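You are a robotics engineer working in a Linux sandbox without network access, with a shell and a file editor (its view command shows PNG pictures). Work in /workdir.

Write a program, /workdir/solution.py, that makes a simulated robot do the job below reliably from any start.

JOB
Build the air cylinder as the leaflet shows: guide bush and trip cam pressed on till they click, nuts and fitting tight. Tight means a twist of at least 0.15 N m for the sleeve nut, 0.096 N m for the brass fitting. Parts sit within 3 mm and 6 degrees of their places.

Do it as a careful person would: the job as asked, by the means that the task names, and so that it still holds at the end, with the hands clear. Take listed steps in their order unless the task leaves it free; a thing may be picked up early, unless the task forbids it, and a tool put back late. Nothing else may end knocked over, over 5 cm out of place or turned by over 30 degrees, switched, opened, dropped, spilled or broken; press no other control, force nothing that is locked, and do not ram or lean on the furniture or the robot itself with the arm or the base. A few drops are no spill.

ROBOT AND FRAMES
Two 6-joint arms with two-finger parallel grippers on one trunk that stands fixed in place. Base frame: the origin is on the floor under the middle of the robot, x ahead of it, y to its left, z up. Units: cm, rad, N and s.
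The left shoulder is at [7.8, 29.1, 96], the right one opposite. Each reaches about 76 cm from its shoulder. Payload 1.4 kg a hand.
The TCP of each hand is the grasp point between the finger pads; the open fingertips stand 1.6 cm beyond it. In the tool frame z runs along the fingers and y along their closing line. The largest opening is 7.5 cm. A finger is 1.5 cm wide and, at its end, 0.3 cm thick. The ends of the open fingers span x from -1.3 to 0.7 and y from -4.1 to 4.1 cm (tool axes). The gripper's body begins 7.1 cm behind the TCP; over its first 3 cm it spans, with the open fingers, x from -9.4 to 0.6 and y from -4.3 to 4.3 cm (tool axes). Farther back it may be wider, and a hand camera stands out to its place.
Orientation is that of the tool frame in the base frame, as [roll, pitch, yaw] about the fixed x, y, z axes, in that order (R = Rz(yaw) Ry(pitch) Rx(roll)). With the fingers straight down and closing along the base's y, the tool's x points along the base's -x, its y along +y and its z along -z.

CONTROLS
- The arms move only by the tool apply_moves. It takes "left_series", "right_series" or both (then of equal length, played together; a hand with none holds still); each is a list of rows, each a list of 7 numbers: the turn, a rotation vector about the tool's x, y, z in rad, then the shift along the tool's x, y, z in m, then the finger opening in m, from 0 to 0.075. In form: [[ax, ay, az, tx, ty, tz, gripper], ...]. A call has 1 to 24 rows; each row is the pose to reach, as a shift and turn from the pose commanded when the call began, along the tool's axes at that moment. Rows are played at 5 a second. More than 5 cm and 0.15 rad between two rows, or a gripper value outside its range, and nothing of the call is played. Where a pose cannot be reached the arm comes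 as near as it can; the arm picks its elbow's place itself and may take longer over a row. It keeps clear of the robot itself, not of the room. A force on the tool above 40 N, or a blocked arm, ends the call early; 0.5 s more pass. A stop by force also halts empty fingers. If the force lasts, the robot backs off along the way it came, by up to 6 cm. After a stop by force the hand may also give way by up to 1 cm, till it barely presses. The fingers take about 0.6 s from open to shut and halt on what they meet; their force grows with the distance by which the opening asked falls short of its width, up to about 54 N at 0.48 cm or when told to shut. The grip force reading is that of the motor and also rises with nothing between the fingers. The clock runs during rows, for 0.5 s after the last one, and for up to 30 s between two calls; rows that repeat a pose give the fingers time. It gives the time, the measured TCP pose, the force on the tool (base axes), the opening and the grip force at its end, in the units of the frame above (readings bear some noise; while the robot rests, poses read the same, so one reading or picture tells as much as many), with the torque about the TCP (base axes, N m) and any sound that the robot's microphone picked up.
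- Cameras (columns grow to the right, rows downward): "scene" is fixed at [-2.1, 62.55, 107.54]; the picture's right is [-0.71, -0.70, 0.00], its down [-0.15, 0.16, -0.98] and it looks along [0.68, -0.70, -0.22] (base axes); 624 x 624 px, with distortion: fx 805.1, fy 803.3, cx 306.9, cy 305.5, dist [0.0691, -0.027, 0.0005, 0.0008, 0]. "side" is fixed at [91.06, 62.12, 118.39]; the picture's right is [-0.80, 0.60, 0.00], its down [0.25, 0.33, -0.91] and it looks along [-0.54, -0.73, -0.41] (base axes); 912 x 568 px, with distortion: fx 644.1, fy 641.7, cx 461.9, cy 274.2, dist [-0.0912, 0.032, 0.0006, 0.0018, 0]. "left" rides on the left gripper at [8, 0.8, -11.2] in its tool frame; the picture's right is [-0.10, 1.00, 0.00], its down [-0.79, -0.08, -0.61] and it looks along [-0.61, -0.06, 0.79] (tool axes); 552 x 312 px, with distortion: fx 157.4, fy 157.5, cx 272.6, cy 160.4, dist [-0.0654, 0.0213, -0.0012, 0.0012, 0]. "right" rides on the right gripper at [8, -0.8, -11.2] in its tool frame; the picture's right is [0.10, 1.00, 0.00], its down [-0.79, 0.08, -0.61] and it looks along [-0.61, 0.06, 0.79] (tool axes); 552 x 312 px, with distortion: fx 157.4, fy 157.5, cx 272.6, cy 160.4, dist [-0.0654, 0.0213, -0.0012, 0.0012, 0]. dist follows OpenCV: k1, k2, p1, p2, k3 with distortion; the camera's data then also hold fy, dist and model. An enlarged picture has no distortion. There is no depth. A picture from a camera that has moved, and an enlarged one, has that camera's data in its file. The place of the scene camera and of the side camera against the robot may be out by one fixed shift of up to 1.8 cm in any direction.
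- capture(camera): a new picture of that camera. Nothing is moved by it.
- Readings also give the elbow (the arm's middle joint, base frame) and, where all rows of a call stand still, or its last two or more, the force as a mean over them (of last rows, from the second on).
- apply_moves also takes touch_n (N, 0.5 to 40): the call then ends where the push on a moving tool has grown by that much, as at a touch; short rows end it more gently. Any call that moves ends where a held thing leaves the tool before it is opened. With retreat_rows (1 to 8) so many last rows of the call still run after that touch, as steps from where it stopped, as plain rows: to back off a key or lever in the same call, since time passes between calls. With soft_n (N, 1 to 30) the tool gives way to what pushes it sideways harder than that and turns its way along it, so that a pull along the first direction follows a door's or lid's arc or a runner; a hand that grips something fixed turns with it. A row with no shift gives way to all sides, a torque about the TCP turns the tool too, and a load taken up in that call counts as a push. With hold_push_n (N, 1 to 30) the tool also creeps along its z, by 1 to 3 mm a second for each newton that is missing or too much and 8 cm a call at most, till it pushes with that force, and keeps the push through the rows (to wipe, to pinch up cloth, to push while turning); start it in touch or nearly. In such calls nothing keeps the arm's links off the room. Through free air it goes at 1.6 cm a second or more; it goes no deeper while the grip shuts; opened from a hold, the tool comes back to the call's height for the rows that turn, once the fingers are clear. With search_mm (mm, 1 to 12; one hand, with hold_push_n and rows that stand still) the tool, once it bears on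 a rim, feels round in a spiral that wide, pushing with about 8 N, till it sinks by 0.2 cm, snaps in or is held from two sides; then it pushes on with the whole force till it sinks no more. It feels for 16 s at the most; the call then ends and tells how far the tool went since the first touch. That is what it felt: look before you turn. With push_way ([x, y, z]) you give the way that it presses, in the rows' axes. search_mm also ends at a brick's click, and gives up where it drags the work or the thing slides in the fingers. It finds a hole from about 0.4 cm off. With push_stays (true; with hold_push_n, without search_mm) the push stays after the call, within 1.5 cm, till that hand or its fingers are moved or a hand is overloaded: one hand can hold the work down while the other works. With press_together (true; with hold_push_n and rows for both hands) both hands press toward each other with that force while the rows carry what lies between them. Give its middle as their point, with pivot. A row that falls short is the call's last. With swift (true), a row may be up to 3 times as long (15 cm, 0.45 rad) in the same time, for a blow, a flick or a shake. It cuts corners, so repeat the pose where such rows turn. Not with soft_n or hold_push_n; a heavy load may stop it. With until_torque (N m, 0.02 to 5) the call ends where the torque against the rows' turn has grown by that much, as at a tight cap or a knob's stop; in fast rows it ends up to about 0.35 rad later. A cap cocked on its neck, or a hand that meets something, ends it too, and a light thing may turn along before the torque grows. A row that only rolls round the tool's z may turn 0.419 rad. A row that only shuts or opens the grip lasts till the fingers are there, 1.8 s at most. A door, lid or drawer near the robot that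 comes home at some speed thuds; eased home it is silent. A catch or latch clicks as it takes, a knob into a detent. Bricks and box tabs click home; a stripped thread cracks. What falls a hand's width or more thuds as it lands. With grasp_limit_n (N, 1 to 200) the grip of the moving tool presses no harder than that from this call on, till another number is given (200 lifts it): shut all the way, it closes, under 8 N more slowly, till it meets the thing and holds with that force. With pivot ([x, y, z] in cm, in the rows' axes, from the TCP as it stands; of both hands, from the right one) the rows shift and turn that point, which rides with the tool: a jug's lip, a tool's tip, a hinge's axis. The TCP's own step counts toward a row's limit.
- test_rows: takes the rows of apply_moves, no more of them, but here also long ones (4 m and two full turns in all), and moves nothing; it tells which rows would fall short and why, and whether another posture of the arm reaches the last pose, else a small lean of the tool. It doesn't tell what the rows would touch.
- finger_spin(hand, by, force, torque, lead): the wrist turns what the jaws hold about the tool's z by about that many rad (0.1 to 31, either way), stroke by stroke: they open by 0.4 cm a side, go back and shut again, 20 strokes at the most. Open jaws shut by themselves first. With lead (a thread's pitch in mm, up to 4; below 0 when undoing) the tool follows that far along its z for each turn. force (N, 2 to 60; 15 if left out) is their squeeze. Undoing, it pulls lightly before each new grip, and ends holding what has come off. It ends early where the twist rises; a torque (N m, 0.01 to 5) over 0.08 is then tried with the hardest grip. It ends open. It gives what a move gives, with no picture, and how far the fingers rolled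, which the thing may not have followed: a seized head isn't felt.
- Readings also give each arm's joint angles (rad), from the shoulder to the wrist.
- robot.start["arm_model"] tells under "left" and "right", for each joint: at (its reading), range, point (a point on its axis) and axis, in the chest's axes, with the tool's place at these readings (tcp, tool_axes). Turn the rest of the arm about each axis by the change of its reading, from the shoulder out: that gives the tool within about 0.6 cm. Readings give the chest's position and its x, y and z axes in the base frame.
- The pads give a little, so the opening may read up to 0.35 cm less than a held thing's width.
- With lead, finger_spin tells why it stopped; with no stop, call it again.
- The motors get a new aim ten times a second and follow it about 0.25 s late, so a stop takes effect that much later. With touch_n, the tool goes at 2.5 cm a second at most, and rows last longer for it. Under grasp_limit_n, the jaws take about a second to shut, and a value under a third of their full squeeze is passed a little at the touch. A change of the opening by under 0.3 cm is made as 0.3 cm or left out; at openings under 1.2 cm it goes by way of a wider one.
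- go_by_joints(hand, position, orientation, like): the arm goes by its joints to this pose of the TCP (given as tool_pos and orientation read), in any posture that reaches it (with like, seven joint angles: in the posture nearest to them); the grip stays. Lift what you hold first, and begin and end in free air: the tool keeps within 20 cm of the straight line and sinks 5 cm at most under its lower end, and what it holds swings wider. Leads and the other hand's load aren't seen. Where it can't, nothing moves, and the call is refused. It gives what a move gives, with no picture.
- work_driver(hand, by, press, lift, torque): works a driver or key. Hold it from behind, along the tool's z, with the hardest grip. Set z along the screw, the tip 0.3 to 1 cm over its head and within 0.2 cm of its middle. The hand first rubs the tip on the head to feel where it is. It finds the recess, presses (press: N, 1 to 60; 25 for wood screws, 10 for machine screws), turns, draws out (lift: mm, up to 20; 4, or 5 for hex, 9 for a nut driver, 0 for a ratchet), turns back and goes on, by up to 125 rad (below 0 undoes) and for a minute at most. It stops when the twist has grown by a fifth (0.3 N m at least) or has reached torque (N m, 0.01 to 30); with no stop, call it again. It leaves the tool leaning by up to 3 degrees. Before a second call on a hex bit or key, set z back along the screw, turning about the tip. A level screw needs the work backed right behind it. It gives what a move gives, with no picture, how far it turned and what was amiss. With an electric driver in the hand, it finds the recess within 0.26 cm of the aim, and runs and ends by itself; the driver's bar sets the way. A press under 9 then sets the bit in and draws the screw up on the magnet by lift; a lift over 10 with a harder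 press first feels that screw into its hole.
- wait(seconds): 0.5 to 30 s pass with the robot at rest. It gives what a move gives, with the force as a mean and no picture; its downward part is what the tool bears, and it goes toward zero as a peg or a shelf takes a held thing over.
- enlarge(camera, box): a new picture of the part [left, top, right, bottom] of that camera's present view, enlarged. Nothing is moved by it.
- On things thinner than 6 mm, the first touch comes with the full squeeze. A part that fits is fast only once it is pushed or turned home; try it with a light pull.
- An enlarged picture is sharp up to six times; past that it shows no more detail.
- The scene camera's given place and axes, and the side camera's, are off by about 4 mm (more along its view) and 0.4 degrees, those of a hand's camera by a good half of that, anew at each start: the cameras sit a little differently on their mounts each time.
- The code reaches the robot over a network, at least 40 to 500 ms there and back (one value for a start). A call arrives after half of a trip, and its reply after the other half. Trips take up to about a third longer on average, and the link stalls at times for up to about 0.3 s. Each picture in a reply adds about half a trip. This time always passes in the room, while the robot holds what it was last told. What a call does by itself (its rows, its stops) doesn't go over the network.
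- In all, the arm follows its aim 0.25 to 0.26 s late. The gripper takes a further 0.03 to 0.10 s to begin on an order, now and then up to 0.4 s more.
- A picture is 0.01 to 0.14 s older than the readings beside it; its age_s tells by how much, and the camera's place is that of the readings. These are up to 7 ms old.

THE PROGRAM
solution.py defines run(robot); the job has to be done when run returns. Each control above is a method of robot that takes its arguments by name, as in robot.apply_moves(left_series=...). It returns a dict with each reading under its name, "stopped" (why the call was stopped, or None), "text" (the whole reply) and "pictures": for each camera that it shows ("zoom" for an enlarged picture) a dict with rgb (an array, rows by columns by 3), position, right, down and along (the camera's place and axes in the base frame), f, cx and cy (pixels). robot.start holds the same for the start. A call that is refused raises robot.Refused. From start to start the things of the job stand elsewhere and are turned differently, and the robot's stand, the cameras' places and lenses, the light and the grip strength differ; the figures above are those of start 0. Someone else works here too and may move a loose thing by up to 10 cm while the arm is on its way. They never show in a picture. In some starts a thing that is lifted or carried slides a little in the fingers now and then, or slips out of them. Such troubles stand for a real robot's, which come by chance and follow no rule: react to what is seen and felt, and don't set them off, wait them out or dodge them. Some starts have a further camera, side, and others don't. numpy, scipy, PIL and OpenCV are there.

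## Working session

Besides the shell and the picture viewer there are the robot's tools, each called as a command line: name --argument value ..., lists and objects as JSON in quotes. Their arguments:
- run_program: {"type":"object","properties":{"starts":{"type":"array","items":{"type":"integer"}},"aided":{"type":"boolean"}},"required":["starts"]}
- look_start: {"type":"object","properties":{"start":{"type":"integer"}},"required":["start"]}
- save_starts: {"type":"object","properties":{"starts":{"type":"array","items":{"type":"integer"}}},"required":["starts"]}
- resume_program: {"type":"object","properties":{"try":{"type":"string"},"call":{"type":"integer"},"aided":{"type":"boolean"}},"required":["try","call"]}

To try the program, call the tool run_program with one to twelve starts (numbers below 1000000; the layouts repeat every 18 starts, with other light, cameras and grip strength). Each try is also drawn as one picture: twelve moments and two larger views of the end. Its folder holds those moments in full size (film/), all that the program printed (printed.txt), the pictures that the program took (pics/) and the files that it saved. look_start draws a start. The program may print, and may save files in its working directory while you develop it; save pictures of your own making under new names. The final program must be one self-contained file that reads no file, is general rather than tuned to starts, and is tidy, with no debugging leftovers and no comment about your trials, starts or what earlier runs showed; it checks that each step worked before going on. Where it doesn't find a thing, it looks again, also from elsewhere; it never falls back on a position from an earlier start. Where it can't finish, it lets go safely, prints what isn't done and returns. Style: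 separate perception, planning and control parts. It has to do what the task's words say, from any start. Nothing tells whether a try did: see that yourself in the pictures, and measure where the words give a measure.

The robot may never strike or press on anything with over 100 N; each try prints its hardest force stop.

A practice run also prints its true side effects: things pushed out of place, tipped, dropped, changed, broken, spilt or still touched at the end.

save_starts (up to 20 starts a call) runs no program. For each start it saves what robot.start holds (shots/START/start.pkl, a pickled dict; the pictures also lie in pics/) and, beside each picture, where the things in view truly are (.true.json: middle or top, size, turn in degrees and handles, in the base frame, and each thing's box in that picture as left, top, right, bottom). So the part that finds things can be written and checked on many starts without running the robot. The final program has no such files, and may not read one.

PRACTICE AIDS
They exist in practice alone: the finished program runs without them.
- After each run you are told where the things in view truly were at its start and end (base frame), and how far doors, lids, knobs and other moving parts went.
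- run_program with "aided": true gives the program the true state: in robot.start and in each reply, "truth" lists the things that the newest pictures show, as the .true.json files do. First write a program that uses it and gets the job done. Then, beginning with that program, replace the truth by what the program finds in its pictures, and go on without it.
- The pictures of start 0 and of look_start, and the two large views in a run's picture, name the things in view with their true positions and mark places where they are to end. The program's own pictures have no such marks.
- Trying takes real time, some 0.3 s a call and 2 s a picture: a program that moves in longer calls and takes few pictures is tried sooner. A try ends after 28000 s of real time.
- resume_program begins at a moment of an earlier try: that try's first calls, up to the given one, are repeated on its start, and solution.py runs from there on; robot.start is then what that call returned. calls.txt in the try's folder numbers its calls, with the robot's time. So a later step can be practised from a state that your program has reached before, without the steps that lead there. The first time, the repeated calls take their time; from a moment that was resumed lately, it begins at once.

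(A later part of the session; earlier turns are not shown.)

```bash
cd /workdir && cat src/70_arm.py src/75_eyes.py
```

```text
# =============================================================================================
# Control: the arms
# =============================================================================================

class Setback(Exception):
    """A step did not go as planned."""


class Arm:
    """Moves one arm, and knows from its readings where it is.

    held is the Part in its fingers, held_pose that part's pose in the tool frame, and good_grip tells
    whether it may be put in like that. stop tells why the last move ended early, and shunned lists
    the poses of the tool in which something has failed.
    """

    ROWS_PER_CALL, STIFFNESS = 22, np.array([255, 255, 185, 14, 14, 14])

    def __init__(self, rig, side, kit_origin):
        start = rig.robot.start
        self.rig, self.side = rig, side
        self.chain = Chain(start["arm_model"][side], np.array(start["chest position"], float))
        self.kinematics = Kinematics(self.chain, kit_origin)
        self.command, self.asked_opening, self.trim = self.read_pose, self.opening, np.zeros(6)
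        self.mount = inverse(self.read_pose) @ camera_pose(start["pictures"][side])
        self.body = ArmBody(self.kinematics, np.copysign(0.8, self.chain.base[1]))
        self.held, self.held_pose, self.good_grip = None, np.eye(4), True
        self.stop, self.shunned = "", []

    def reading(self, name):
        return self.rig.readings[f"{self.side}_{name}"]

    @property
    def read_pose(self):
        return frame(self.reading("tool_pos"), Rotation.from_euler("xyz", self.reading("orientation")).as_matrix())

    @property
    def angles(self):
        return self.chain.angles(self.read_pose)

    @property
    def pose(self):
        return self.kinematics.pose(self.angles)

    @property
    def opening(self):
        return self.reading("grip_width")

    @property
    def load(self):
        return placed(self.held_pose, self.held.kind.clouds) if self.held else []

    def bodies(self):
        return self.body.hand_bodies(self.pose, self.opening) + self.body.limb_bodies(self.angles)

    def play(self, commands, openings=None, **options):
        """Plays commanded poses of the base frame. Tells whether all were played."""
        openings = [self.asked_opening] * len(commands) if openings is None else openings
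        for first in range(0, len(commands), self.ROWS_PER_CALL):
            batch, start = list(zip(commands, openings))[first:first + self.ROWS_PER_CALL], self.command
            steps = [(inverse(start) @ command, opening) for command, opening in batch]
            rows = [[*rotation_vector(step[:3, :3]), *step[:3, 3] / 100, min(opening, FULL_OPENING) / 100]
                    for step, opening in steps]
            reply = self.rig.call("apply_moves", **{f"{self.side}_series": np.array(rows).tolist()}, **options)
            self.command, self.asked_opening = batch[-1]
            self.stop = reply["stopped"] or next((key for key in reply if "out of reach" in key), "")
            if "row's line" in self.stop:
                self.command = min(line_of_poses(start, self.command, 0.02, 0.1),
                                   key=lambda pose: norm(pose[:3, 3] - self.reading("tool_pos")))
            elif self.stop:
                self.command, self.trim = self.read_pose, np.zeros(6)
            self.check_load()
            if self.stop:
                return False
        return True

    def check_load(self):
        part = self.held
        if part and "left the tool" in self.stop:
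            self.rig.call("wait", seconds=1.5)
        if part and self.opening < 0.2:
            self.held, part.losses = None, part.losses + 1
            raise Setback(f"the {part.kind.name} slipped out of the fingers")

    def command_for(self, pose):
        angles = self.kinematics.angles(pose)
        if self.chain.leeway(angles) < -0.05:
            raise Setback(f"the {self.side} arm cannot reach there")
        return self.chain.pose(angles + self.trim)

    def sweep(self, corners):
        """Goes through the corners of a way in joint space, easing in and out of each leg."""
        commands = []
        for a, b in zip(corners, corners[1:]):
            poses = [self.chain.pose(angles) for angles in np.linspace(a, b, 9)]
            steps = np.array([difference(p, q) for p, q in zip(poses, poses[1:])])
            rows = 8 * max(np.linalg.norm(steps[:, :3], axis=1).max() / 4.0,
                           np.linalg.norm(steps[:, 3:], axis=1).max() / 0.135, np.abs(b - a).max() / 8 / 0.2)
            speeds = np.minimum(1, 0.45 * np.minimum(np.arange(1, rows + 3), np.arange(1, rows + 3)[::-1]))
            shares = np.cumsum(speeds) / speeds.sum() if rows > 0.4 else [1.0]
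            commands += [self.chain.pose(a + (b - a) * share) for share in shares]
        return self.play(commands)

    def travel(self, goal_angles, obstacles):
        """Takes the arm through free air to a posture."""
        load, width = self.load, self.opening
        corners = PathFinder(lambda angles: obstacles.clearance(self.body.clouds(angles, width, load), 5.0, -1.0),
                             self.chain.low + 0.06, self.chain.high - 0.06, self.angles, goal_angles).path()
        if corners is None:
            raise Setback(f"no free way for the {self.side} arm")
        self.trim = np.zeros(6)
        if not self.sweep([self.chain.angles(self.command), *corners[1:]]):
            raise Setback(f"the {self.side} arm was stopped on its way")
        lag = difference(self.read_pose, self.command)
        note("travel", self.side, len(corners), "q", self.angles, "lag", lag)
        if norm(lag[:3]) > 0.3 or norm(lag[3:]) > 0.015:
            self.command = self.read_pose

    def commands_through(self, goals, step, turn_step):
        """Commands that take the tool in straight lines through poses of the kit frame."""
        corners = [self.command, *map(self.command_for, goals)]
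        return [pose for a, b in zip(corners, corners[1:]) for pose in line_of_poses(a, b, step, turn_step)]

    def glide(self, *goals, step=1.0, turn_step=0.1, **options):
        return self.play(self.commands_through(goals, step, turn_step), **options)

    def settle(self, goal, tolerance, point=(0, 0, 0)):
        """Trims the command till a point of the tool frame is within tolerance (along x, y and z) of
        where it is with the tool at the goal. Each try comes from above, so that the joints' friction
        acts as it will on the way down."""
        for gain in (0.8, 0.6, 0.6, 0.5, 0.5):
            miss = transform(goal, point) - transform(self.pose, point)
            note("settle", self.side, miss)
            if norm(miss / tolerance) < 1:
                break
            self.trim += self.kinematics.angles(shifted(goal, gain * miss)) - self.kinematics.angles(goal)
            if not self.glide(*(shifted(goal, Z_AXIS * rise) for rise in (0.5, 0.5, 0.25, 0))):
                break

    def bear_down(self, point, forces):
        """Pushes straight down at a point that the hand touches, with one force after the other, until
        a click is heard. Each soft joint is sent as far beyond its angle as its load will bend it back."""
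        rest, clicks = self.chain.angles(self.command), self.rig.clicks
        points, axes, _ = self.kinematics.links(self.angles)
        bends, borne = -np.cross(axes, point - points)[:, 2] / 100 / self.STIFFNESS, 0
        for force in forces:
            ramp = [*np.arange(borne, force, 2.0), force, force, force]
            played, borne = self.play([self.chain.pose(rest + bends * push) for push in ramp]), force
            note("bear", force, "F", self.reading("wrist_force"), "T", self.reading("torque"), "at", self.pose[:3, 3], self.rig.clicks, trace_truth(BUSH, frame(point), self), trace_truth(CAM, frame(point), self))
            if not played or self.rig.clicks > clicks:
                break
        self.play(line_of_poses(self.command, self.chain.pose(rest), 0.7, 0.04))

    def open(self, opening):
        """Sets the opening of the fingers. Tells whether they got that far apart."""
        if abs(opening - self.asked_opening) > 0.05:
            self.play([self.command], [opening])
        return self.opening > opening - 0.45

    def shut(self, squeeze, width, way=(), opening=0.0, **options):
        """Grips, after going a way of commands at an opening. Tells whether the fingers met about a width."""
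        self.play([*way, (way or [self.command])[-1]], [opening] * len(way) + [0], grasp_limit_n=squeeze, **options)
        if self.opening > width + 0.15:
            self.play([self.command] * 3, [0] * 3)
        note("grip", "width %.2f of %.2f" % (self.opening, width), "force", self.reading("gripper_force"))
        return -0.5 < self.opening - width < 0.7


class Rig:
    """The robot with its two arms, its latest readings and the number of clicks it has heard."""

    def __init__(self, robot, kit_origin):
        self.robot, self.readings, self.clicks = robot, dict(robot.start), 0
        self.arms = [Arm(self, side, kit_origin) for side in ("left", "right")]

    def call(self, control, **arguments):
        try:
            reply = getattr(self.robot, control)(**arguments)
        except self.robot.Refused as refusal:
            raise Setback(f"{control} was refused: {refusal}") from refusal
        self.readings.update(reply)
        self.clicks += any(sound in str(reply.get("heard")) for sound in ("snap", "click"))
        trace_call(self, control, arguments, reply)
        return reply

    def other(self, arm):
        return self.arms[1 - self.arms.index(arm)]

    def holder(self):
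        return next((arm for arm in self.arms if arm.held), None)


# =============================================================================================
# Control: taking pictures
# =============================================================================================

def box_around(view, points):
    """The smallest sharp enlargement of a view that holds the points."""
    pixels = view.project(points)
    low, high = pixels.min(0), pixels.max(0)
    half = view.size * np.clip(((high - low) / view.size).max(), 1 / 6, 1) / 2
    middle = np.clip((low + high) / 2, half, view.size - half)
    return np.r_[middle - half, middle + half]


def tiles(view, points, zoom, most):
    """A few enlargements that together hold most of the points that a view shows."""
    pixels = view.project(points[~hidden_by(view.blockers, points, view.eye)])
    pixels, half = pixels[view.shows(pixels)], view.size / zoom / 2
    middles, boxes = np.clip(pixels, half, view.size - half), []
    while len(boxes) < most and len(pixels) > 0.04 * len(points):
        holds = (np.abs(pixels - middles[:, None]) < 0.94 * half).all(2)
        best = int(np.argmax(holds.sum(1)))
        boxes.append(np.r_[middles[best] - half, middles[best] + half])
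        pixels = pixels[~holds[best]]
    return boxes


class Eyes:
    """Takes pictures and gives them as views posed in the kit frame."""

    GOOD_SHARE = 0.42

    def __init__(self, rig, scene):
        self.rig, self.scene, self.fixed = rig, scene, {}

    def capture(self, camera):
        return self.rig.call("capture", camera=camera)["pictures"][camera]

    def enlarged_picture(self, camera, box):
        return self.rig.call("enlarge", camera=camera, box=[int(round(edge)) for edge in box])["pictures"]["zoom"]

    def enlarge(self, view, box):
        return View(view.camera, self.enlarged_picture(view.camera, box), view.pose, view.blockers)

    def robot_bodies(self):
        return [body for arm in self.rig.arms for body in arm.bodies()]

    def calibrate_mount(self, arm):
        """Finds how the hand's camera sits against the fingers."""
        layout, pictures, openings = View(arm.side, self.rig.robot.start["pictures"][arm.side], arm.mount), [], []
        for opening in (FULL_OPENING, 5.0, 2.0):
            arm.open(opening)
            half = arm.opening / 2 + 1.2
            box = box_around(layout, [(0, side * half, z) for side in (-1, 1) for z in (-2, 2.6)])
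            pictures.append(self.enlarged_picture(arm.side, box))
            openings.append(arm.opening)
        arm.mount = fit_mount(pictures, openings, arm.mount).pose

    def find_pose(self, views, information, doubt, **bodies):
        """Fits the camera of views; where it may be far off, from several first guesses."""
        guess = views[0].pose
        if doubt > 1.6:
            fits = []
            for shift in ((0, 0, 0), (2, 0, 0), (-2, 0, 0), (0, 2, 0), (0, -2, 0)):
                views[0].pose = shifted(guess, shift)
                aimed = aim_at_mat(views[0], 0.12) if bodies.get("carried") else views[0].pose
                fits.append(fit_camera(views[:1], aimed, information, narrowing(2.0, 0.15), **bodies))
                if sum(fit.share > max(0.55, fits[-1].share - 0.02) for fit in fits) > 1:
                    break
            guess, doubt = max(fits, key=lambda fit: fit.share).pose, 0.4
        return fit_camera(views, guess, information, narrowing(doubt, 0.07), **bodies)

    def from_hand(self, arm, choose_boxes):
        """Views of a hand's camera: the whole picture first, then the enlargements that
        choose_boxes(view) asks for. The arm's kinematics learn from them."""
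        picture = self.capture(arm.side)
        angles, camera = arm.angles, arm.pose @ arm.mount
        own = finger_bodies(np.eye(4), arm.opening) + [(PALM, np.eye(4))]
        load = [(arm.held.kind.shape, arm.held_pose)] if arm.held else []
        others = self.rig.other(arm).bodies()
        wide = View(arm.side, picture, camera, others + [(shape, arm.pose @ place) for shape, place in own])
        views = [wide] + [self.enlarge(wide, box) for box in choose_boxes(wide)]

        lever = np.eye(6)
        lever[:3, 3:] = -cross_matrix(camera[:3, 3] - arm.pose[:3, 3])
        covariance = lever @ arm.kinematics.uncertainty(angles) @ lever.T
        doubt = 2.5 * Fit(camera, covariance, 0, 0).spread_at(camera[:3, 3] * [1, 1, 0] + 10 * camera[:3, 2] * [1, 1, 0])
        wide.blockers = others
        fit = self.find_pose(views, np.linalg.inv(covariance), doubt, **self.scene.landmarks_and_occluders(),
                             carried=[(shape, inverse(arm.mount) @ place) for shape, place in own + load])
        note("hand", arm.side, "doubt %.2f share %.2f found %d" % (doubt, fit.share, fit.found), difference(fit.pose, camera))
        if fit.share > self.GOOD_SHARE and fit.found > 40:
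            back = np.linalg.inv(lever)
            arm.kinematics.learn(angles, fit.pose @ inverse(arm.mount), back @ fit.covariance @ back.T)
        tool = arm.kinematics.pose(angles)
        for view in views:
            view.pose, view.blockers = tool @ arm.mount, others + [(shape, tool @ place) for shape, place in own]
        return views

    def overview(self, camera, kit_origin, area):
        """A fixed camera's views of an area; none while its pose cannot be found from them."""
        picture, known = self.capture(camera), self.fixed.get(camera)
        given = shifted(camera_pose(picture), -kit_origin)
        wide = View(camera, picture, known.pose if known else given, self.robot_bodies())
        views = [wide] + [self.enlarge(wide, box) for box in tiles(wide, area, 2.2, 3)]
        if not known:
            fit = self.find_pose(views, stiffness(2.5, 0.01), 3.0)
            note("fixed", camera, "share %.2f found %d" % (fit.share, fit.found), difference(fit.pose, given))
            if fit.share < self.GOOD_SHARE or fit.found < 150:
                return []
            for view in views:
                view.pose = fit.pose
            self.fixed[camera] = wide
        return views

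    def from_fixed(self, points):
        """Enlarged views of points from those fixed cameras that see some of them."""
        views, blockers = [], self.robot_bodies()
        for wide in self.fixed.values():
            wide.blockers = blockers
            if (wide.shows(wide.project(points)) & ~hidden_by(blockers, points, wide.eye)).mean() > 0.15:
                views.append(self.enlarge(wide, box_around(wide, points)))
        return views

    def on(self, arm, points):
        """Views of points, from an arm's hand and from the fixed cameras."""
        def choose_boxes(wide):
            return [box_around(wide, points)] if wide.shows(wide.project(points)).any() else []

        return self.from_hand(arm, choose_boxes) + self.from_fixed(points)
```

```bash
cd /workdir && cat src/80_survey.py src/85_handling.py
```

```text
# =============================================================================================
# Control: looking over the table, and at single parts
# =============================================================================================

class Surveyor:
    """Takes the arms about the table, and keeps the scene up to date from their cameras."""

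    AREA = grid(np.arange(-24, 22, 2), np.arange(-34, 35, 2))
    COLUMN = grid((-4, 0, 4), (-8, -4, 0, 4), range(2, 20, 3))
    OUTLOOKS = [((-12, 16, 0), (0.35, -0.1, -1)), ((0, 16, 0), (0.1, -0.6, -1)), ((6, 14, 0), (0.7, 0.1, -1))]

    def __init__(self, rig, eyes, scene, kit_origin):
        self.rig, self.eyes, self.scene, self.kit_origin = rig, eyes, scene, kit_origin
        pictures = rig.robot.start["pictures"]
        self.cameras = [camera for camera in pictures if camera not in ("left", "right")]
        places = [np.array(pictures[camera]["position"]) - kit_origin for camera in self.cameras]
        watched = np.vstack([self.AREA[::3], grid(range(-6, 7, 2), range(-6, 7, 2), [15])])
        self.parking = {arm: parking_angles(arm.body, places, watched) for arm in rig.arms}
        table_things = Shape().add_box((-25, 30), (-50, 60), (-1, 15)).add_box((18, 40), (-25, 25), (-1, 28))
        trunk = Shape().add_box((-8, 17.5), (-45, 45), (78, 88)).add_box((-5, 5), (-5, 5), (80, 160))
        self.unexplored = [(table_things, np.eye(4)), (trunk, frame(-kit_origin))]
        self.uncalibrated, self.random = list(rig.arms), np.random.default_rng(0)

    def obstacles(self, arm):
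        return Obstacles([*self.unexplored, (MAT, np.eye(4)), (TABLE, np.eye(4)), *self.scene.bodies(),
                          *self.rig.other(arm).bodies()])

    def go(self, arm, angles, opening=FULL_OPENING):
        """Takes an arm to a posture, with the other one parked; if it is empty, with an opening."""
        self.park(self.rig.other(arm))
        obstacles = self.obstacles(arm)
        if not arm.held and abs(opening - arm.opening) > 0.15:
            if any(obstacles.clearance(arm.body.finger_clouds(arm.pose, width)) < 0.3
                   for width in np.linspace(arm.opening, opening, 6)):
                self.park(arm)
            arm.open(opening)
        arm.travel(angles, obstacles)

    def park(self, arm):
        if np.abs(arm.angles - self.parking[arm]).max() > 0.15:
            arm.travel(self.parking[arm], self.obstacles(arm))

    def look_from(self, arm, target, distance, direction, occluders=()):
        """Takes a hand's camera to where it sees a point along about a direction. Tells whether it could."""
        self.park(self.rig.other(arm))
        angles = viewpoint(arm.body, arm.mount, target, distance, direction, self.obstacles(arm), occluders)
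        if angles is not None:
            self.go(arm, angles)
        return angles is not None

    def hand_views(self, arm, again):
        """Views of an arm's half of the table; when they are taken again, from other places and of the cylinder too."""
        mirror, views = np.array([1, np.sign(arm.chain.base[1]), 1]), []
        for target, direction in self.OUTLOOKS:
            shift, turn = self.random.uniform(-1, 1, (2, 3)) * [[4, 4, 0], [0.25, 0.25, 0]] * again
            if self.look_from(arm, target * mirror + shift, 38, direction * mirror + turn):
                if arm in self.uncalibrated:
                    self.eyes.calibrate_mount(arm)
                    self.uncalibrated.remove(arm)
                    arm.open(FULL_OPENING)
                views += self.eyes.from_hand(arm, lambda wide: tiles(wide, self.AREA, 3, 4))
        if again and self.look_from(arm, Z_AXIS * 9, 28, (0.5, -0.6, -0.8) * mirror):
            views += self.eyes.from_hand(arm, lambda wide: [box_around(wide, self.COLUMN)])
        self.park(arm)
        return views

    def survey(self):
        """Looks over the whole table with all cameras."""
        views = [view for arm in self.rig.arms for view in self.hand_views(arm, again=not self.unexplored)]
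        for camera in self.cameras:
            views += self.eyes.overview(camera, self.kit_origin, self.AREA)
        if self.unexplored:
            self.scene.room += find_room(views, self.kit_origin)
            self.unexplored = []
        else:
            views += self.eyes.from_fixed(self.COLUMN)
        trace_survey(self, views)
        self.scene.update(views)


class Inspector:
    """Finds from close by how a part lies, or how it sits in the fingers."""

    def __init__(self, eyes, scene, surveyor):
        self.eyes, self.scene, self.surveyor = eyes, scene, surveyor

    @staticmethod
    def least_merit(part):
        """How clear a part's edges have to be; less so for one that has been hard to find."""
        return max(0.35, 0.58 - 0.06 * part.misses)

    @staticmethod
    def around(kind, poses, slack):
        return np.vstack([transform(pose, kind.corners + slack * unit(kind.corners)) for pose in poses])

    def look(self, arm, part, poses, shift=0.15, turn=0.06):
        """Looks for a part that should be near one of some poses, and notes where it is. Tells whether it was seen."""
        part.pose = poses[0]
        views = self.eyes.on(arm, self.around(part.kind, poses, 0.6 + 1.5 * shift))
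        pose, merit = likeliest(part.kind, poses, views, self.scene.bodies(part), shift, turn)
        note("lying", part.kind.name, "merit %.2f" % merit, difference(pose, poses[0]), trace_truth(part.kind, pose))
        part.inspected = merit > self.least_merit(part)
        part.pose = pose if part.inspected else poses[0]
        return part.inspected

    def look_again(self, arm, part, poses):
        """Looks for a part from elsewhere and in a wider round. If it isn't there, it has to be searched for."""
        centre = poses[0][:3, 3]
        way = centre - (arm.pose @ arm.mount)[:3, 3]
        direction = heading(np.arctan2(way[1], way[0]) - np.copysign(0.8, arm.chain.base[1])) * 0.7 - Z_AXIS
        self.surveyor.look_from(arm, centre, 20, direction, self.scene.bodies(part))
        if not self.look(arm, part, poses, 0.45, 0.2):
            part.doubted, part.misses = True, part.misses + 1
            raise Setback(f"the {part.kind.name} is not where it should be")

    def see_held(self, arm, place=None, shift=0.3, turn=0.1):
        """Finds how the held part sits in the fingers, and how the guide to a place stands. Tells whether it was seen."""
        part, guide = arm.held, place and self.scene.guide_to(place)
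        points = self.around(part.kind, [arm.pose @ arm.held_pose], 0.8)
        if guide:
            points = np.vstack([points, circle_points(guide.kind.width / 2 + 0.6, 8) + Z_AXIS * (place.mouth - 1)])
        views, tool = self.eyes.on(arm, points), arm.pose
        for spreads in (((shift, 0.1, shift), (0.03, turn, 0.03)), ((0.6, 0.2, 0.6), 0.3)):
            fit, merit = refit(part.kind, tool @ arm.held_pose, views, self.scene.bodies(), *spreads, tool[:3, :3])
            note("held", part.kind.name, "merit %.2f n %d" % (merit, fit.expected), difference(inverse(tool) @ fit.pose, arm.held_pose), trace_truth(part.kind, fit.pose))
            if merit > self.least_merit(part):
                arm.held_pose = inverse(tool) @ fit.pose
                break
        else:
            return False
        if guide:
            fit, merit = refit(guide.kind, guide.pose, views, [*self.scene.bodies(guide), (part.kind.shape, fit.pose)],
                               0.1, 0.015)
            note("guide", guide.kind.name, "merit %.2f n %d" % (merit, fit.expected), difference(fit.pose, guide.pose), trace_truth(guide.kind, fit.pose))
            guide.pose = fit.pose if merit > self.least_merit(guide) else guide.pose
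        return True


# =============================================================================================
# Control: taking parts up and setting them down
# =============================================================================================

def carried_along(kind, old, new, free_tilt=0.0):
    """The least rigid motion that takes a part from one pose to one like another; a tilt up to free_tilt is left."""
    turn = rotation_vector(swing(old[:3, 2], new[:3, 2]))
    matrix = rotation(turn * max(0.0, 1 - free_tilt / (norm(turn) + 1e-9)))
    if not kind.round:
        x, y, _ = new[:3, :3].T @ matrix @ old[:3, 0]
        matrix = rotation(new[:3, 2] * (np.pi / 4 - (np.arctan2(y, x) + np.pi / 4) % (np.pi / 2))) @ matrix
    return shifted(turned(np.eye(4), matrix, old[:3, 3]), new[:3, 3] - old[:3, 3])


class Handler:
    """Takes parts up, and sets them down under the cameras' guidance."""

    TOUCH, DOWN, CENTRED = 15, 0.22, 0.11

    def __init__(self, scene, surveyor, inspector):
        self.scene, self.surveyor, self.inspector = scene, surveyor, inspector

    def go_over(self, hold):
        self.surveyor.go(hold.arm, hold.arm.kinematics.angles(hold.top), hold.opening)

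    @contextlib.contextmanager
    def visit(self, hold):
        """Brings the hand over a hold, and up from it again whatever happens there."""
        arm = hold.arm
        try:
            self.go_over(hold)
            yield arm
        except Setback:
            arm.shunned.append(hold.tool)
            raise
        finally:
            way_up = hold.top[:3, 3] - arm.pose[:3, 3]
            if way_up[2] > 0.3 and norm(way_up[:2]) < 3:
                if not arm.held and not arm.open(hold.opening):
                    self.free_fingers(hold)
                arm.glide(shifted(arm.pose, Z_AXIS * way_up[2]), step=0.9)

    @staticmethod
    def free_fingers(hold):
        """Takes fingers that have opened against something back to where they have room, or else eases them off it."""
        arm = hold.arm
        arm.glide(shifted(hold.tool, Z_AXIS * max(0.0, arm.pose[2, 3] - hold.tool[2, 3])), step=0.3)
        if not arm.open(hold.opening):
            arm.open(max(arm.opening - 0.3, hold.width + 0.1))

    def see_under(self, hold, part, poses):
        """Finds how a part lies under the hand that is over a hold."""
        if not self.inspector.look(hold.arm, part, poses):
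            self.inspector.look_again(hold.arm, part, poses)
            self.go_over(hold)
            self.inspector.look(hold.arm, part, [part.pose])

    def reach(self, hold, tool, tolerance):
        """Takes the open hand from over a hold down to about that hold."""
        arm = hold.arm
        if hold.rise > 3:
            arm.glide(shifted(tool, Z_AXIS * hold.rise))
        arm.glide(shifted(tool, -Z_AXIS * 0.07), step=0.5, touch_n=self.TOUCH)
        if arm.pose[2, 3] - tool[2, 3] > 0.4:
            raise Setback("the fingers met something on their way down")
        arm.settle(tool, tolerance)

    def take(self, part, hold):
        """Takes a part up, unless it proves to lie otherwise than the hold was planned for. Tells whether it did."""
        kind, planned = part.kind, part.pose
        with self.visit(hold) as arm:
            self.see_under(hold, part, [planned] + [planned @ FLIP] * (kind in (NUT, BUSH, CAM, FITTING)))
            change = carried_along(kind, planned, part.pose)
            if norm(transform(change, hold.tool[:3, 3]) - hold.tool[:3, 3]) > 0.3 or change[:3, :3].trace() < 2.99:
                return False
            change = change @ frame(planned[:3, 3] - hold.station.pose[:3, 3])
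            self.reach(hold, change @ hold.tool, (0.12, 0.12, 0.09 if kind.height < 2 else 0.15))
            held_pose = inverse(arm.pose) @ change @ hold.station.pose
            held_pose[1, 3] = (inverse(hold.tool) @ hold.station.pose)[1, 3]
            if not arm.shut(kind.squeeze, hold.width):
                part.doubted = True
                raise Setback(f"the fingers did not close on the {kind.name}")
            arm.held, arm.held_pose, arm.good_grip, part.pose = part, held_pose, True, None
        return True

    def aim(self, hold):
        """The pose of the tool that brings the held part to a station, as the part now sits in the fingers."""
        arm, station = hold.arm, hold.station
        tool = carried_along(station.kind, hold.tool @ arm.held_pose, station.pose, 0.04 / station.kind.height) @ hold.tool
        if not is_free(arm, tool, hold.width, station.room, -0.1, 0.02):
            raise Setback(f"the {station.kind.name} has moved in the fingers")
        return tool

    def deliver(self, hold):
        """Takes the held part to a station, lets it go there and sees where it has come to rest."""
        part, place = hold.arm.held, hold.station.place
        with self.visit(hold) as arm:
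            if not any(self.inspector.see_held(arm, place) for _ in range(2)) and place:
                arm.good_grip, part.misses = False, part.misses + 1
                raise Setback(f"the {part.kind.name} cannot be made out in the fingers")
            if place:
                self.insert(hold)
                part.insertions += 1
            else:
                self.lower(hold)
            part.pose, arm.held = arm.pose @ arm.held_pose, None
            arm.open(hold.opening)
        if place:
            heights = [0, part.pose[2, 3] - place.rest[2, 3], place.depth]
            poses = [shifted(place.rest, Z_AXIS * height) for index, height in enumerate(heights)
                     if all(abs(height - other) > 0.4 for other in heights[:index])]
        else:
            poses = [part.pose]
        if self.inspector.look(arm, part, poses, 0.25, 0.1):
            return
        if place and part.kind is SPRING and heights[1] < place.caught:
            part.inspected = True  # It is round the rod, and has sunk out of sight into the barrel.
        else:
            self.inspector.look_again(arm, part, poses)

    def lower(self, hold):
        """Stands the held part on the mat."""
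        arm, tool = hold.arm, self.aim(hold)
        arm.glide(shifted(tool, Z_AXIS * 0.3), step=0.5, touch_n=self.TOUCH)
        if not arm.stop:
            arm.settle(shifted(tool, Z_AXIS * 0.3), (0.3, 0.3, 0.15))
            arm.glide(tool)

    def insert(self, hold):
        """Lowers the held part into its place, till it can be let go."""
        arm, place, goal = hold.arm, hold.station.place, hold.station.pose
        drop, foot = goal[2, 3] - place.rest[2, 3], -Z_AXIS * place.kind.height / 2
        entry = max(place.depth - drop, 0) + 0.3
        if hold.rise - entry > 3:
            arm.glide(shifted(self.aim(hold), Z_AXIS * (entry + 0.8)), step=0.8)
            self.inspector.see_held(arm, place, 0.1, 0.03)
        for attempt in range(4):
            tool, offset = self.aim(hold), self.scene.guide_offset(place)
            over = shifted(tool, offset + Z_AXIS * entry)
            low = shifted(tool, offset * min(1, drop / place.depth) - Z_AXIS * 0.2 * (place.travel > 0))
            arm.glide(shifted(over, Z_AXIS * 0.5), shifted(over, Z_AXIS * 0.25), over, step=0.7)
            arm.settle(over, (0.06, 0.06, 0.25), transform(arm.held_pose, foot))
            arm.glide(low, step=0.5, touch_n=self.TOUCH)
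            stirred = arm.pose[2, 3] - tool[2, 3] > self.DOWN
            if stirred:
                self.stir(arm, low, 0.15 + 0.08 * attempt)
            elif drop > place.caught:
                arm.settle(low, (0.06, 0.06, 0.25), transform(arm.held_pose, foot))
            self.inspector.see_held(arm, None, 0.15, 0.05)
            miss = transform(arm.pose @ arm.held_pose, foot) - transform(goal, foot) - offset
            down, caught, centred = miss[2] < self.DOWN, drop + miss[2] < place.caught, norm(miss[:2]) < self.CENTRED
            note("insert", attempt, "miss", miss, "stirred", stirred, "caught", caught, "F", arm.reading("wrist_force"))
            if (caught and (down or stirred)) or (centred and (down or attempt > 1)):
                return
        arm.good_grip = False
        raise Setback(f"the {place.kind.name} does not go in")

    def stir(self, arm, low, radius):
        """Moves a part that is held up on its way down round in a spiral, bearing on it lightly, and then on down."""
        bearing = shifted(low, Z_AXIS * max(0.0, arm.pose[2, 3] - 0.3 - low[2, 3]))
        arm.glide(*(shifted(bearing, heading(step * np.pi / 4) * radius * min(1, step / 8)) for step in range(17)), bearing)
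        arm.glide(low, step=0.3, touch_n=self.TOUCH)
```

```bash
cd /workdir && cat src/87_fastening.py src/90_job.py; cat dev/note.py dev/e12.py; cat build.sh dev/lg.sh
```

```text
# =============================================================================================
# Control: pressing and screwing
# =============================================================================================

HARDEST = 200


class Wrench:
    """A hand that screws a part on, stroke by stroke.

    height is how far the part should still be above its place, and turned how far the fingers have
    taken it round.
    """

    def __init__(self, stroke, part):
        self.stroke, self.part, self.arm = stroke, part, stroke.hold.arm
        shift = part.pose[:3, 3] - part.place.pose[:3, 3]
        self.centre = part.place.pose[:3, 3] + np.clip(shift, -0.1, 0.1) * [1, 1, 0]
        self.seated_tool = shifted(stroke.hold.tool, self.centre - stroke.hold.station.pose[:3, 3])
        self.height = float(np.clip(shift[2], 0, part.place.travel))
        self.loose, self.angle, self.turned = self.height > part.place.travel - 0.15, 0.0, 0.0

    def tool(self, angle, push=0.0):
        return turned(shifted(self.seated_tool, Z_AXIS * (self.height - push)), rotation(Z_AXIS * angle), self.centre)

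    def arc(self, end, step, push=0.0):
        angles = np.linspace(self.angle, end, int(abs(end - self.angle) / step) + 2)
        return [self.tool(angle, push) for angle in angles[1:-1]] + [self.tool(end)]

    def measure_angle(self):
        middle = (self.stroke.start + self.stroke.end) / 2
        self.angle = middle + difference(self.arm.pose, self.tool(middle))[5]

    def regrip(self, angle):
        """Opens the fingers, swings to an angle and grips."""
        way = [self.arm.command, *self.arm.commands_through(self.arc(angle, 0.25), 3.0, 0.3)]
        squeeze = self.part.kind.squeeze if self.loose and not self.turned else HARDEST
        gripped = self.arm.shut(squeeze, self.stroke.hold.width, way + way[-1:] * 2, self.stroke.opening, swift=True)
        self.measure_angle()
        if not gripped:
            raise Setback(f"the fingers did not close on the {self.part.kind.name}")

    def turn(self, start, torque, most=np.inf):
        """Makes one stroke from an angle, of at most so much. Gives its length and whether the torque ended it."""
        self.regrip(start)
        start, push = self.angle, 0.25 if self.loose and self.turned < 4 else 0.12
        self.arm.glide(*self.arc(max(self.stroke.end, start - most), 0.135, push), turn_step=0.149, until_torque=torque)
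        self.measure_angle()
        length, stop = max(0.0, start - self.angle), self.arm.stop
        self.turned, self.height = self.turned + length, max(0.0, self.height - length * PITCH / (2 * np.pi))
        note("turn", "%.2f total %.1f height %.2f" % (length, self.turned, self.height), "limit %.2f" % torque, bool(stop), "off", difference(self.arm.pose, self.tool(self.angle))[:3], "F", self.arm.reading("wrist_force"), "T", self.arm.reading("torque"), trace_truth(self.part.kind, self.part.pose, self.arm))
        if stop and "torque" not in stop and "out of reach" not in stop:
            raise Setback(f"a stroke on the {self.part.kind.name} was stopped")
        return length, "torque" in stop

    def let_go(self):
        self.arm.open(self.stroke.opening)
        self.arm.glide(*self.arc(0.0, 0.135), turn_step=0.149)


class Fastener:
    """Presses and screws home the parts that rest in their places."""

    STRADDLE, SHORT, GUARD_TORQUE, EARLY = 1.5, 0.08, 0.12, 0.45

    def __init__(self, rig, scene, handler, inspector):
        self.rig, self.scene, self.handler, self.inspector = rig, scene, handler, inspector

    def see_in_place(self, hold, part):
        """Finds a part from over a hold. One that isn't fast yet, and has left its place, is loose again."""
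        place = part.place
        poses = [part.pose] + [pose for pose in (place.rest, place.pose) if abs(pose[2, 3] - part.pose[2, 3]) > 0.3]
        if part.fast:
            self.inspector.look(hold.arm, part, poses)
            return
        part.place = None
        self.handler.see_under(hold, part, poses)
        if place.misfit(part.pose) > 2:
            raise Setback(f"the {part.kind.name} has left its place")
        part.place = place

    def press(self, part):
        """Presses a part down, harder and harder, till it clicks."""
        hold, clicks = pressing_hold(part.place, self.rig.arms, self.scene.bodies(part)), self.rig.clicks
        if not hold:
            raise Setback(f"no hand can press the {part.kind.name}")
        with self.handler.visit(hold) as arm:
            self.see_in_place(hold, part)
            tool = shifted(hold.tool, (part.pose - hold.station.pose)[:3, 3])
            top = part.pose[:3, 3] + Z_AXIS * part.kind.height / 2
            self.handler.reach(hold, tool, (0.07, 0.07, 0.15))
            arm.open(self.STRADDLE if part.kind is BUSH else 0.3)
            arm.glide(shifted(tool, -Z_AXIS * 0.35), step=0.2)
            arm.bear_down(top, (14, 18, 22, 26, 30))
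            arm.glide(tool)
            if self.rig.clicks == clicks:
                raise Setback(f"the {part.kind.name} does not click")
        part.pose, part.fast = part.place.pose, True
        self.see_in_place(hold, part)

    @contextlib.contextmanager
    def wrench_on(self, part):
        """Puts a hand round a threaded part; afterwards takes it off and sees the part."""
        height = np.clip(part.pose[2, 3] - part.place.pose[2, 3], 0.15, part.place.travel)
        stroke = best_stroke(part.place, height, self.rig.arms, self.scene.bodies(part))
        if not stroke:
            raise Setback(f"no hand can turn the {part.kind.name}")
        note("STROKE", describe(stroke.hold), "%.2f %.2f" % (stroke.start, stroke.end))
        with self.handler.visit(stroke.hold):
            self.see_in_place(stroke.hold, part)
            wrench = Wrench(stroke, part)
            self.handler.reach(stroke.hold, wrench.tool(0.0), (0.1, 0.1, 0.15))
            try:
                yield wrench
            finally:
                wrench.let_go()
                part.pose = shifted(part.place.pose, Z_AXIS * wrench.height)
        self.see_in_place(stroke.hold, part)

    @staticmethod
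    def check_height(part, most):
        if part.pose[2, 3] - part.place.pose[2, 3] > most:
            raise Setback(f"the {part.kind.name} has not gone down")
        part.fast = True

    def run_down(self, part):
        """Screws a nut on till it is about to bear, since one that bears alone would tip the cap."""
        with self.wrench_on(part) as wrench:
            early_stops = 0
            while wrench.height > self.SHORT + 0.005 and early_stops < 3:
                length, stopped = wrench.turn(wrench.stroke.start, self.GUARD_TORQUE * (1 + early_stops / 2),
                                              (wrench.height - self.SHORT) * 2 * np.pi / PITCH)
                if stopped and wrench.height < 0.2:
                    break
                early_stops = early_stops + 1 if length < self.EARLY else 0
        self.check_height(part, 0.25)

    def tighten(self, part):
        """Screws a part on till the twist stops two strokes running. Gives how far it went.

        Where no stop comes though the part must be down, the fingers slip first, and less twist is asked.
        """
        with self.wrench_on(part) as wrench:
            stroke, stops, slipped = wrench.stroke, 0, 0
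            enough = (wrench.height / PITCH + 1) * 2 * np.pi
            for _ in range(int(enough / (stroke.start - stroke.end)) + 12):
                start = max(stroke.end + 0.8, (stroke.start + stroke.end) / 2) if stops else stroke.start
                torque = part.place.twist * (2.2, 1.6, 1.15)[min(slipped // 2, 2)]
                length, stopped = wrench.turn(min(start, stroke.start), torque)
                slipped += wrench.turned > enough and not stopped
                stops = stops + 1 if stopped and length < self.EARLY else int(stopped)
                if stops == 2:
                    break
            else:
                raise Setback(f"the {part.kind.name} does not get tight")
        self.check_height(part, 0.17)
        return wrench.turned


# =============================================================================================
# The job
# =============================================================================================

class Job:
    """Builds the cylinder step by step. A step that meets a setback is taken up again from what is then seen."""

    ATTEMPTS, MOVES = 10, 8

    def __init__(self, robot):
        pictures = robot.start["pictures"]
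        kit_origin = find_kit([View(camera, picture, camera_pose(picture)) for camera, picture in pictures.items()])
        self.rig, self.scene = Rig(robot, kit_origin), Scene()
        eyes = Eyes(self.rig, self.scene)
        self.surveyor = Surveyor(self.rig, eyes, self.scene, kit_origin)
        self.inspector = Inspector(eyes, self.scene, self.surveyor)
        self.handler = Handler(self.scene, self.surveyor, self.inspector)
        self.fastener = Fastener(self.rig, self.scene, self.handler, self.inspector)
        self.clicks_before = {}

    def steps(self):
        """What is to be done, in the leaflet's order, as words and an action."""
        steps, nuts = [("look over the table", self.surveyor.survey)], [p for p in PLACES if p.kind is NUT]
        for place in PLACES:
            name, action = place.kind.name, self.put_in
            if place.twist:
                words, action = f"screw on a {name}", self.screw_on
            elif place.travel:
                words, action = f"press on the {name}", self.press_on
            else:
                words = f"put in a {name}"
            steps.append((words, functools.partial(action, place)))
            if place is nuts[-1]:
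                steps += [("tighten a sleeve nut", functools.partial(self.tighten, nuts[index]))
                          for index in (3, 0, 1, 2) * 2]
        return steps + [("take the hands clear", self.clear_away)]

    def carry_out(self, action):
        """Takes a step, again and again if need be. Tells whether it worked."""
        for _ in range(self.ATTEMPTS):
            try:
                action()
                return True
            except Setback as setback:
                print(f"Setback: {setback}.")
                note("SETBACK", setback)
        return False

    def loose_part_for(self, place):
        """The loose part that lies nearest to a place. While any part is missing, the table is looked over first."""
        def known():
            return [part for part in self.scene.loose() if part.kind is place.kind and part.pose is not None]

        if self.scene.needs_search() or not known():
            self.surveyor.survey()
        if not known():
            raise Setback(f"no {place.kind.name} is to be seen")
        return min(known(), key=lambda part: norm(part.pose[:3, 3] - place.pose[:3, 3]))

    def is_in(self, part, place, leniency):
        """Tells whether a loose part is seen to rest in a place, and if so notes that."""
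        if place.misfit(part.pose) < leniency and not part.inspected:
            nearer = min(self.rig.arms, key=lambda arm: norm(transform(arm.kinematics.base, arm.chain.base)))
            self.inspector.look_again(nearer, part, [part.pose])
        part.place = place if place.misfit(part.pose) < leniency else None
        note("misfit", part.kind.name, "%.2f" % place.misfit(part.pose), "IN" if part.place else "")
        return part.place is place

    def put_in(self, place):
        """Brings a part to rest in a place, unless one is there. Gives that part."""
        for _ in range(self.MOVES):
            arm = self.rig.holder()
            part = self.scene.part_in(place) or (arm.held if arm else self.loose_part_for(place))
            if part.place or (not arm and self.is_in(part, place, 0.75 + 0.25 * max(1, part.insertions))):
                return part
            carriage = Carriage(place, self.rig.arms, self.scene.bodies(part))
            source, target = ((None, carriage.from_hand(arm, arm.good_grip)) if arm
                              else carriage.first_move(part.pose) or (None, None))
            if not target:
                if not arm and self.is_in(part, place, 2.5):
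                    return part
                part.doubted = not arm
                raise Setback(f"no way is found to bring the {part.kind.name} to its place")
            if arm or self.handler.take(part, source):
                self.handler.deliver(target)
        raise Setback(f"the {place.kind.name} is not yet in its place")

    def press_on(self, place):
        clicks = self.clicks_before.setdefault(place, self.rig.clicks)
        part = self.put_in(place)
        if self.rig.clicks == clicks:
            self.fastener.press(part)

    def screw_on(self, place):
        part = self.put_in(place)
        (self.fastener.run_down if place.kind is NUT else self.fastener.tighten)(part)

    def tighten(self, place):
        self.fastener.tighten(self.put_in(place))

    def clear_away(self):
        """Sets down what a hand still holds, and parks both arms."""
        arm = self.rig.holder()
        if arm:
            place = next(place for place in PLACES if place.kind is arm.held.kind)
            hold = Carriage(place, self.rig.arms, self.scene.bodies()).from_hand(arm, to_place=False)
            if hold:
                self.handler.deliver(hold)
        for arm in self.rig.arms:
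            self.surveyor.park(arm)


def run(robot):
    job = Job(robot)
    steps = job.steps()
    for index, (words, action) in enumerate(steps):
        note("STEP", index, words)
        trace_step(job, index)
        if not job.carry_out(action):
            job.carry_out(job.clear_away)
            left = collections.Counter(words for words, _ in steps[index:-1] or steps[-1:])
            print("Not done:", "; ".join(words + f" ({count} times)" * (count > 1) for words, count in left.items()) + ".")
            return
    print("The cylinder is built.")


import time as _time, pickle, os
_T0 = _time.time()
np.set_printoptions(precision=3, suppress=True, linewidth=220)
_LOG = open("log.txt", "w")
_CALLS = open("trace.txt", "w")
_REPLIES = open("replies.pkl", "wb")
_N = [0, 0, 0.0]
_NAMES = {'buffer ring': RING, 'cylinder barrel': BARREL, 'rodded piston': PISTON, 'return spring': SPRING, 'front cap': CAP,
          'guide bush': BUSH, 'nylon washer': WASHER, 'sleeve nut': NUT, 'trip cam': CAM, 'brass fitting': FITTING}
_TRUTH = {}
os.makedirs("fits", exist_ok=True)


def note(*words):
    print("%4.0f %4.0f #%d" % (_time.time() - _T0, _N[2], _N[0]), *words, file=_LOG, flush=True)


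def trace_call(rig, control, arguments, reply):
    _N[0] += 1
    _N[2] = reply.get("time_s", _N[2])
    if reply.get("truth"):
        _TRUTH["now"] = reply["truth"]
    if "origin" not in _TRUTH and rig.robot.start.get("truth"):
        _TRUTH["origin"] = np.mean([t['centre'] for t in rig.robot.start["truth"] if 'washer' in t['name']], 0) + [12.5, 0, -1.1]
    pickle.dump((_N[0], control, arguments, {k: v for k, v in reply.items() if k not in ("pictures", "text")},
                 {arm.side: arm.command for arm in rig.arms}), _REPLIES)
    _REPLIES.flush()
    if control in ("capture", "enlarge"):
        return
    known = ("stopped", "text", "time_s", "pictures", "truth", "chest")
    extra = {k: v for k, v in reply.items() if not k.startswith(("left_", "right_") + known) and 'joints allow' not in k and k != 'stops so far'}
    side = "left" if "left_series" in arguments or arguments.get("hand") == "left" else "right"
    rows = arguments.get(side + "_series", [])
    print(_N[0], _N[2], control, side, len(rows), np.array(rows[-1:]).ravel() * [1, 1, 1, 100, 100, 100, 100] if rows else "",
          {k: v for k, v in arguments.items() if "series" not in k}, "pos", reply.get(side + "_tool_pos"), "F", reply.get(side + "_wrist_force"),
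          "T", reply.get(side + "_torque"), "w", reply.get(side + "_grip_width"), reply.get(side + "_gripper_force"), reply["stopped"], extra, file=_CALLS, flush=True)
    if reply["stopped"] or extra:
        note("   reply:", reply["stopped"], extra)


def trace_truth(kind, pose, arm=None):
    if "origin" not in _TRUTH or "now" not in _TRUTH:
        return ""
    things = [t for t in _TRUTH["now"] if _NAMES.get(t["name"]) is kind]
    if not things:
        return "truth: none"
    t = min(things, key=lambda t: norm(t["centre"] - _TRUTH["origin"] - pose[:3, 3]))
    extra = {k: v for k, v in t.items() if k not in ("name", "centre", "size", "yaw", "tilt", "foot_top_z", "box")}
    if arm:
        return "| true %s yaw %s tilt %s %s" % ((t["centre"] - _TRUTH["origin"]).round(2), t.get("yaw"), t.get("tilt"), extra or "")
    return "| at %s tilt %.1f | true %s tilt %s" % (pose[:3, 3].round(2), np.degrees(np.arccos(np.clip(pose[2, 2], -1, 1))), (t["centre"] - _TRUTH["origin"]).round(2), t.get("tilt"))


def trace_way(carriage, way):
    carriage.log = way


def trace_found(finder, found):
    return [(round(float(m), 2), p[:3, 3].round(1).tolist(), p[:3, 2].round(1).tolist()) for p, m in found]


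def trace_survey(surveyor, views):
    if _N[0] > 70:
        with open("survey_%d.pkl" % _N[0], "wb") as f:
            pickle.dump(dict(views=[view_dict(v) for v in views], room=[p for _, p in surveyor.scene.room],
                             parts=[(p.kind.name, p.pose, p.place is not None) for p in surveyor.scene.parts],
                             truth=_TRUTH.get("now"), origin=_TRUTH.get("origin")), f)


def trace_step(job, index):
    save_state(job, str(index))


def trace_fit(kind, fit, views):
    tiles_ = []
    for V in views[:4]:
        X, out = fit.pose[:3, 3], 260
        u, k = V.project(X), out / (2 * max(8, (kind.radius + 1.0) * V.scale_at(X)))
        im = cv2.warpAffine(V.rgb, np.array([[k, 0, out / 2 - k * u[0]], [0, k, out / 2 - k * u[1]]]), (out, out), flags=cv2.INTER_CUBIC)
        for q in (V.project(visible_edges(V, kind.shape, fit.pose, [], kind.radius / 12)[0]) - u) * k + out / 2:
            if abs(q).max() < 2e3:
                cv2.circle(im, (int(q[0] * 16), int(q[1] * 16)), 8, (255, 0, 255), -1, cv2.LINE_AA, 4)
        tiles_.append(im)
    if tiles_:
        im = np.hstack(tiles_)
        cv2.putText(im, "%d %.2f" % (_N[0], fit.share / kind.clarity), (3, 14), 0, 0.5, (255, 255, 0), 1)
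        cv2.imwrite("fits/%04d.jpg" % _N[0], im[..., ::-1])


def describe(h):
    g = inverse(h.station.pose) @ h.tool
    lean = np.degrees(np.arctan2(g[:3, 2] @ cross(g[:3, 1], Z_AXIS), -g[2, 2]))
    return '[%s t%d l%d r%.0f c%.1f at %s]' % (h.arm.side[0], np.degrees(np.arccos(-h.tool[2, 2])), round(lean), h.rise, h.cost, h.station.pose[:3, 3].round(1))


def view_dict(v):
    return dict(camera=v.camera, rgb=v.rgb, pose=v.pose, f=v.focal[0], fy=v.focal[1], cx=v.centre[0] + .5, cy=v.centre[1] + .5,
                dist=v.distortion, blockers=[([h.corners for h in s.hulls], p) for s, p in v.blockers])


_SHARED = dict(enumerate([*_NAMES.values(), *[k.shape for k in _NAMES.values()], FIXTURE, SHIRTS, TRUNK, TRAY, LEAFLET, MAT, TABLE, PALM,
                          *FINGERS.values(), *PLACES]))


def save_state(job, name):
    class P(pickle.Pickler):
        def persistent_id(self, obj):
            if obj is job.rig.robot:
                return "robot"
            if isinstance(obj, type) and globals().get(obj.__name__) is obj:
                return "class " + obj.__name__
            return next((str(i) for i, o in _SHARED.items() if o is obj), None)
    job.rig.readings.pop("pictures", None)
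    with open("state_%s_%d.pkl" % (name, _N[0]), "wb") as f:
        P(f).dump((job, _TRUTH, _N))
    note("STATE", name)


def load_state(robot, path):
    class U(pickle.Unpickler):
        def persistent_load(self, key):
            return robot if key == "robot" else globals()[key[6:]] if key.startswith("class ") else _SHARED[int(key)]
    job, truth, n = U(open(path, "rb")).load()
    _TRUTH.update(truth)
    _N[:] = n
    job.rig.readings = dict(robot.start)
    for arm in job.rig.arms:
        arm.command, arm.asked_opening, arm.trim = arm.read_pose, min(arm.opening, FULL_OPENING), np.zeros(6)
    return job


_plain_trace_call, _plain_note, _SETBACKS = trace_call, note, [0]


def note(*words):
    _plain_note(*words)
    _SETBACKS[0] += words[0] == "SETBACK"


def trace_call(*a):
    _plain_trace_call(*a)
    if _time.time() - _T0 > 8000 or _SETBACKS[0] > 11:
        raise RuntimeError("dev stop")
#!/bin/bash
cd /workdir && cat src/*.py dev/note.py dev/$1.py > solution.py && python -m pyflakes solution.py 2>/dev/null | head; python -c "import ast;ast.parse(open('/workdir/solution.py').read())"
#!/bin/bash
# lg.sh RUN [from-pattern] [to-pattern]
grep -v "find \| hand \|travel\|settle\|STATE" /workdir/runs/$1/log.txt | grep -v "reply: None {.stops so far" | sed 's/  */ /g; s/\[ /[/g' | sed -n "/${2:-.}/,/${3:-XXXXX}/p" | cut -c1-${W:-200}
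```

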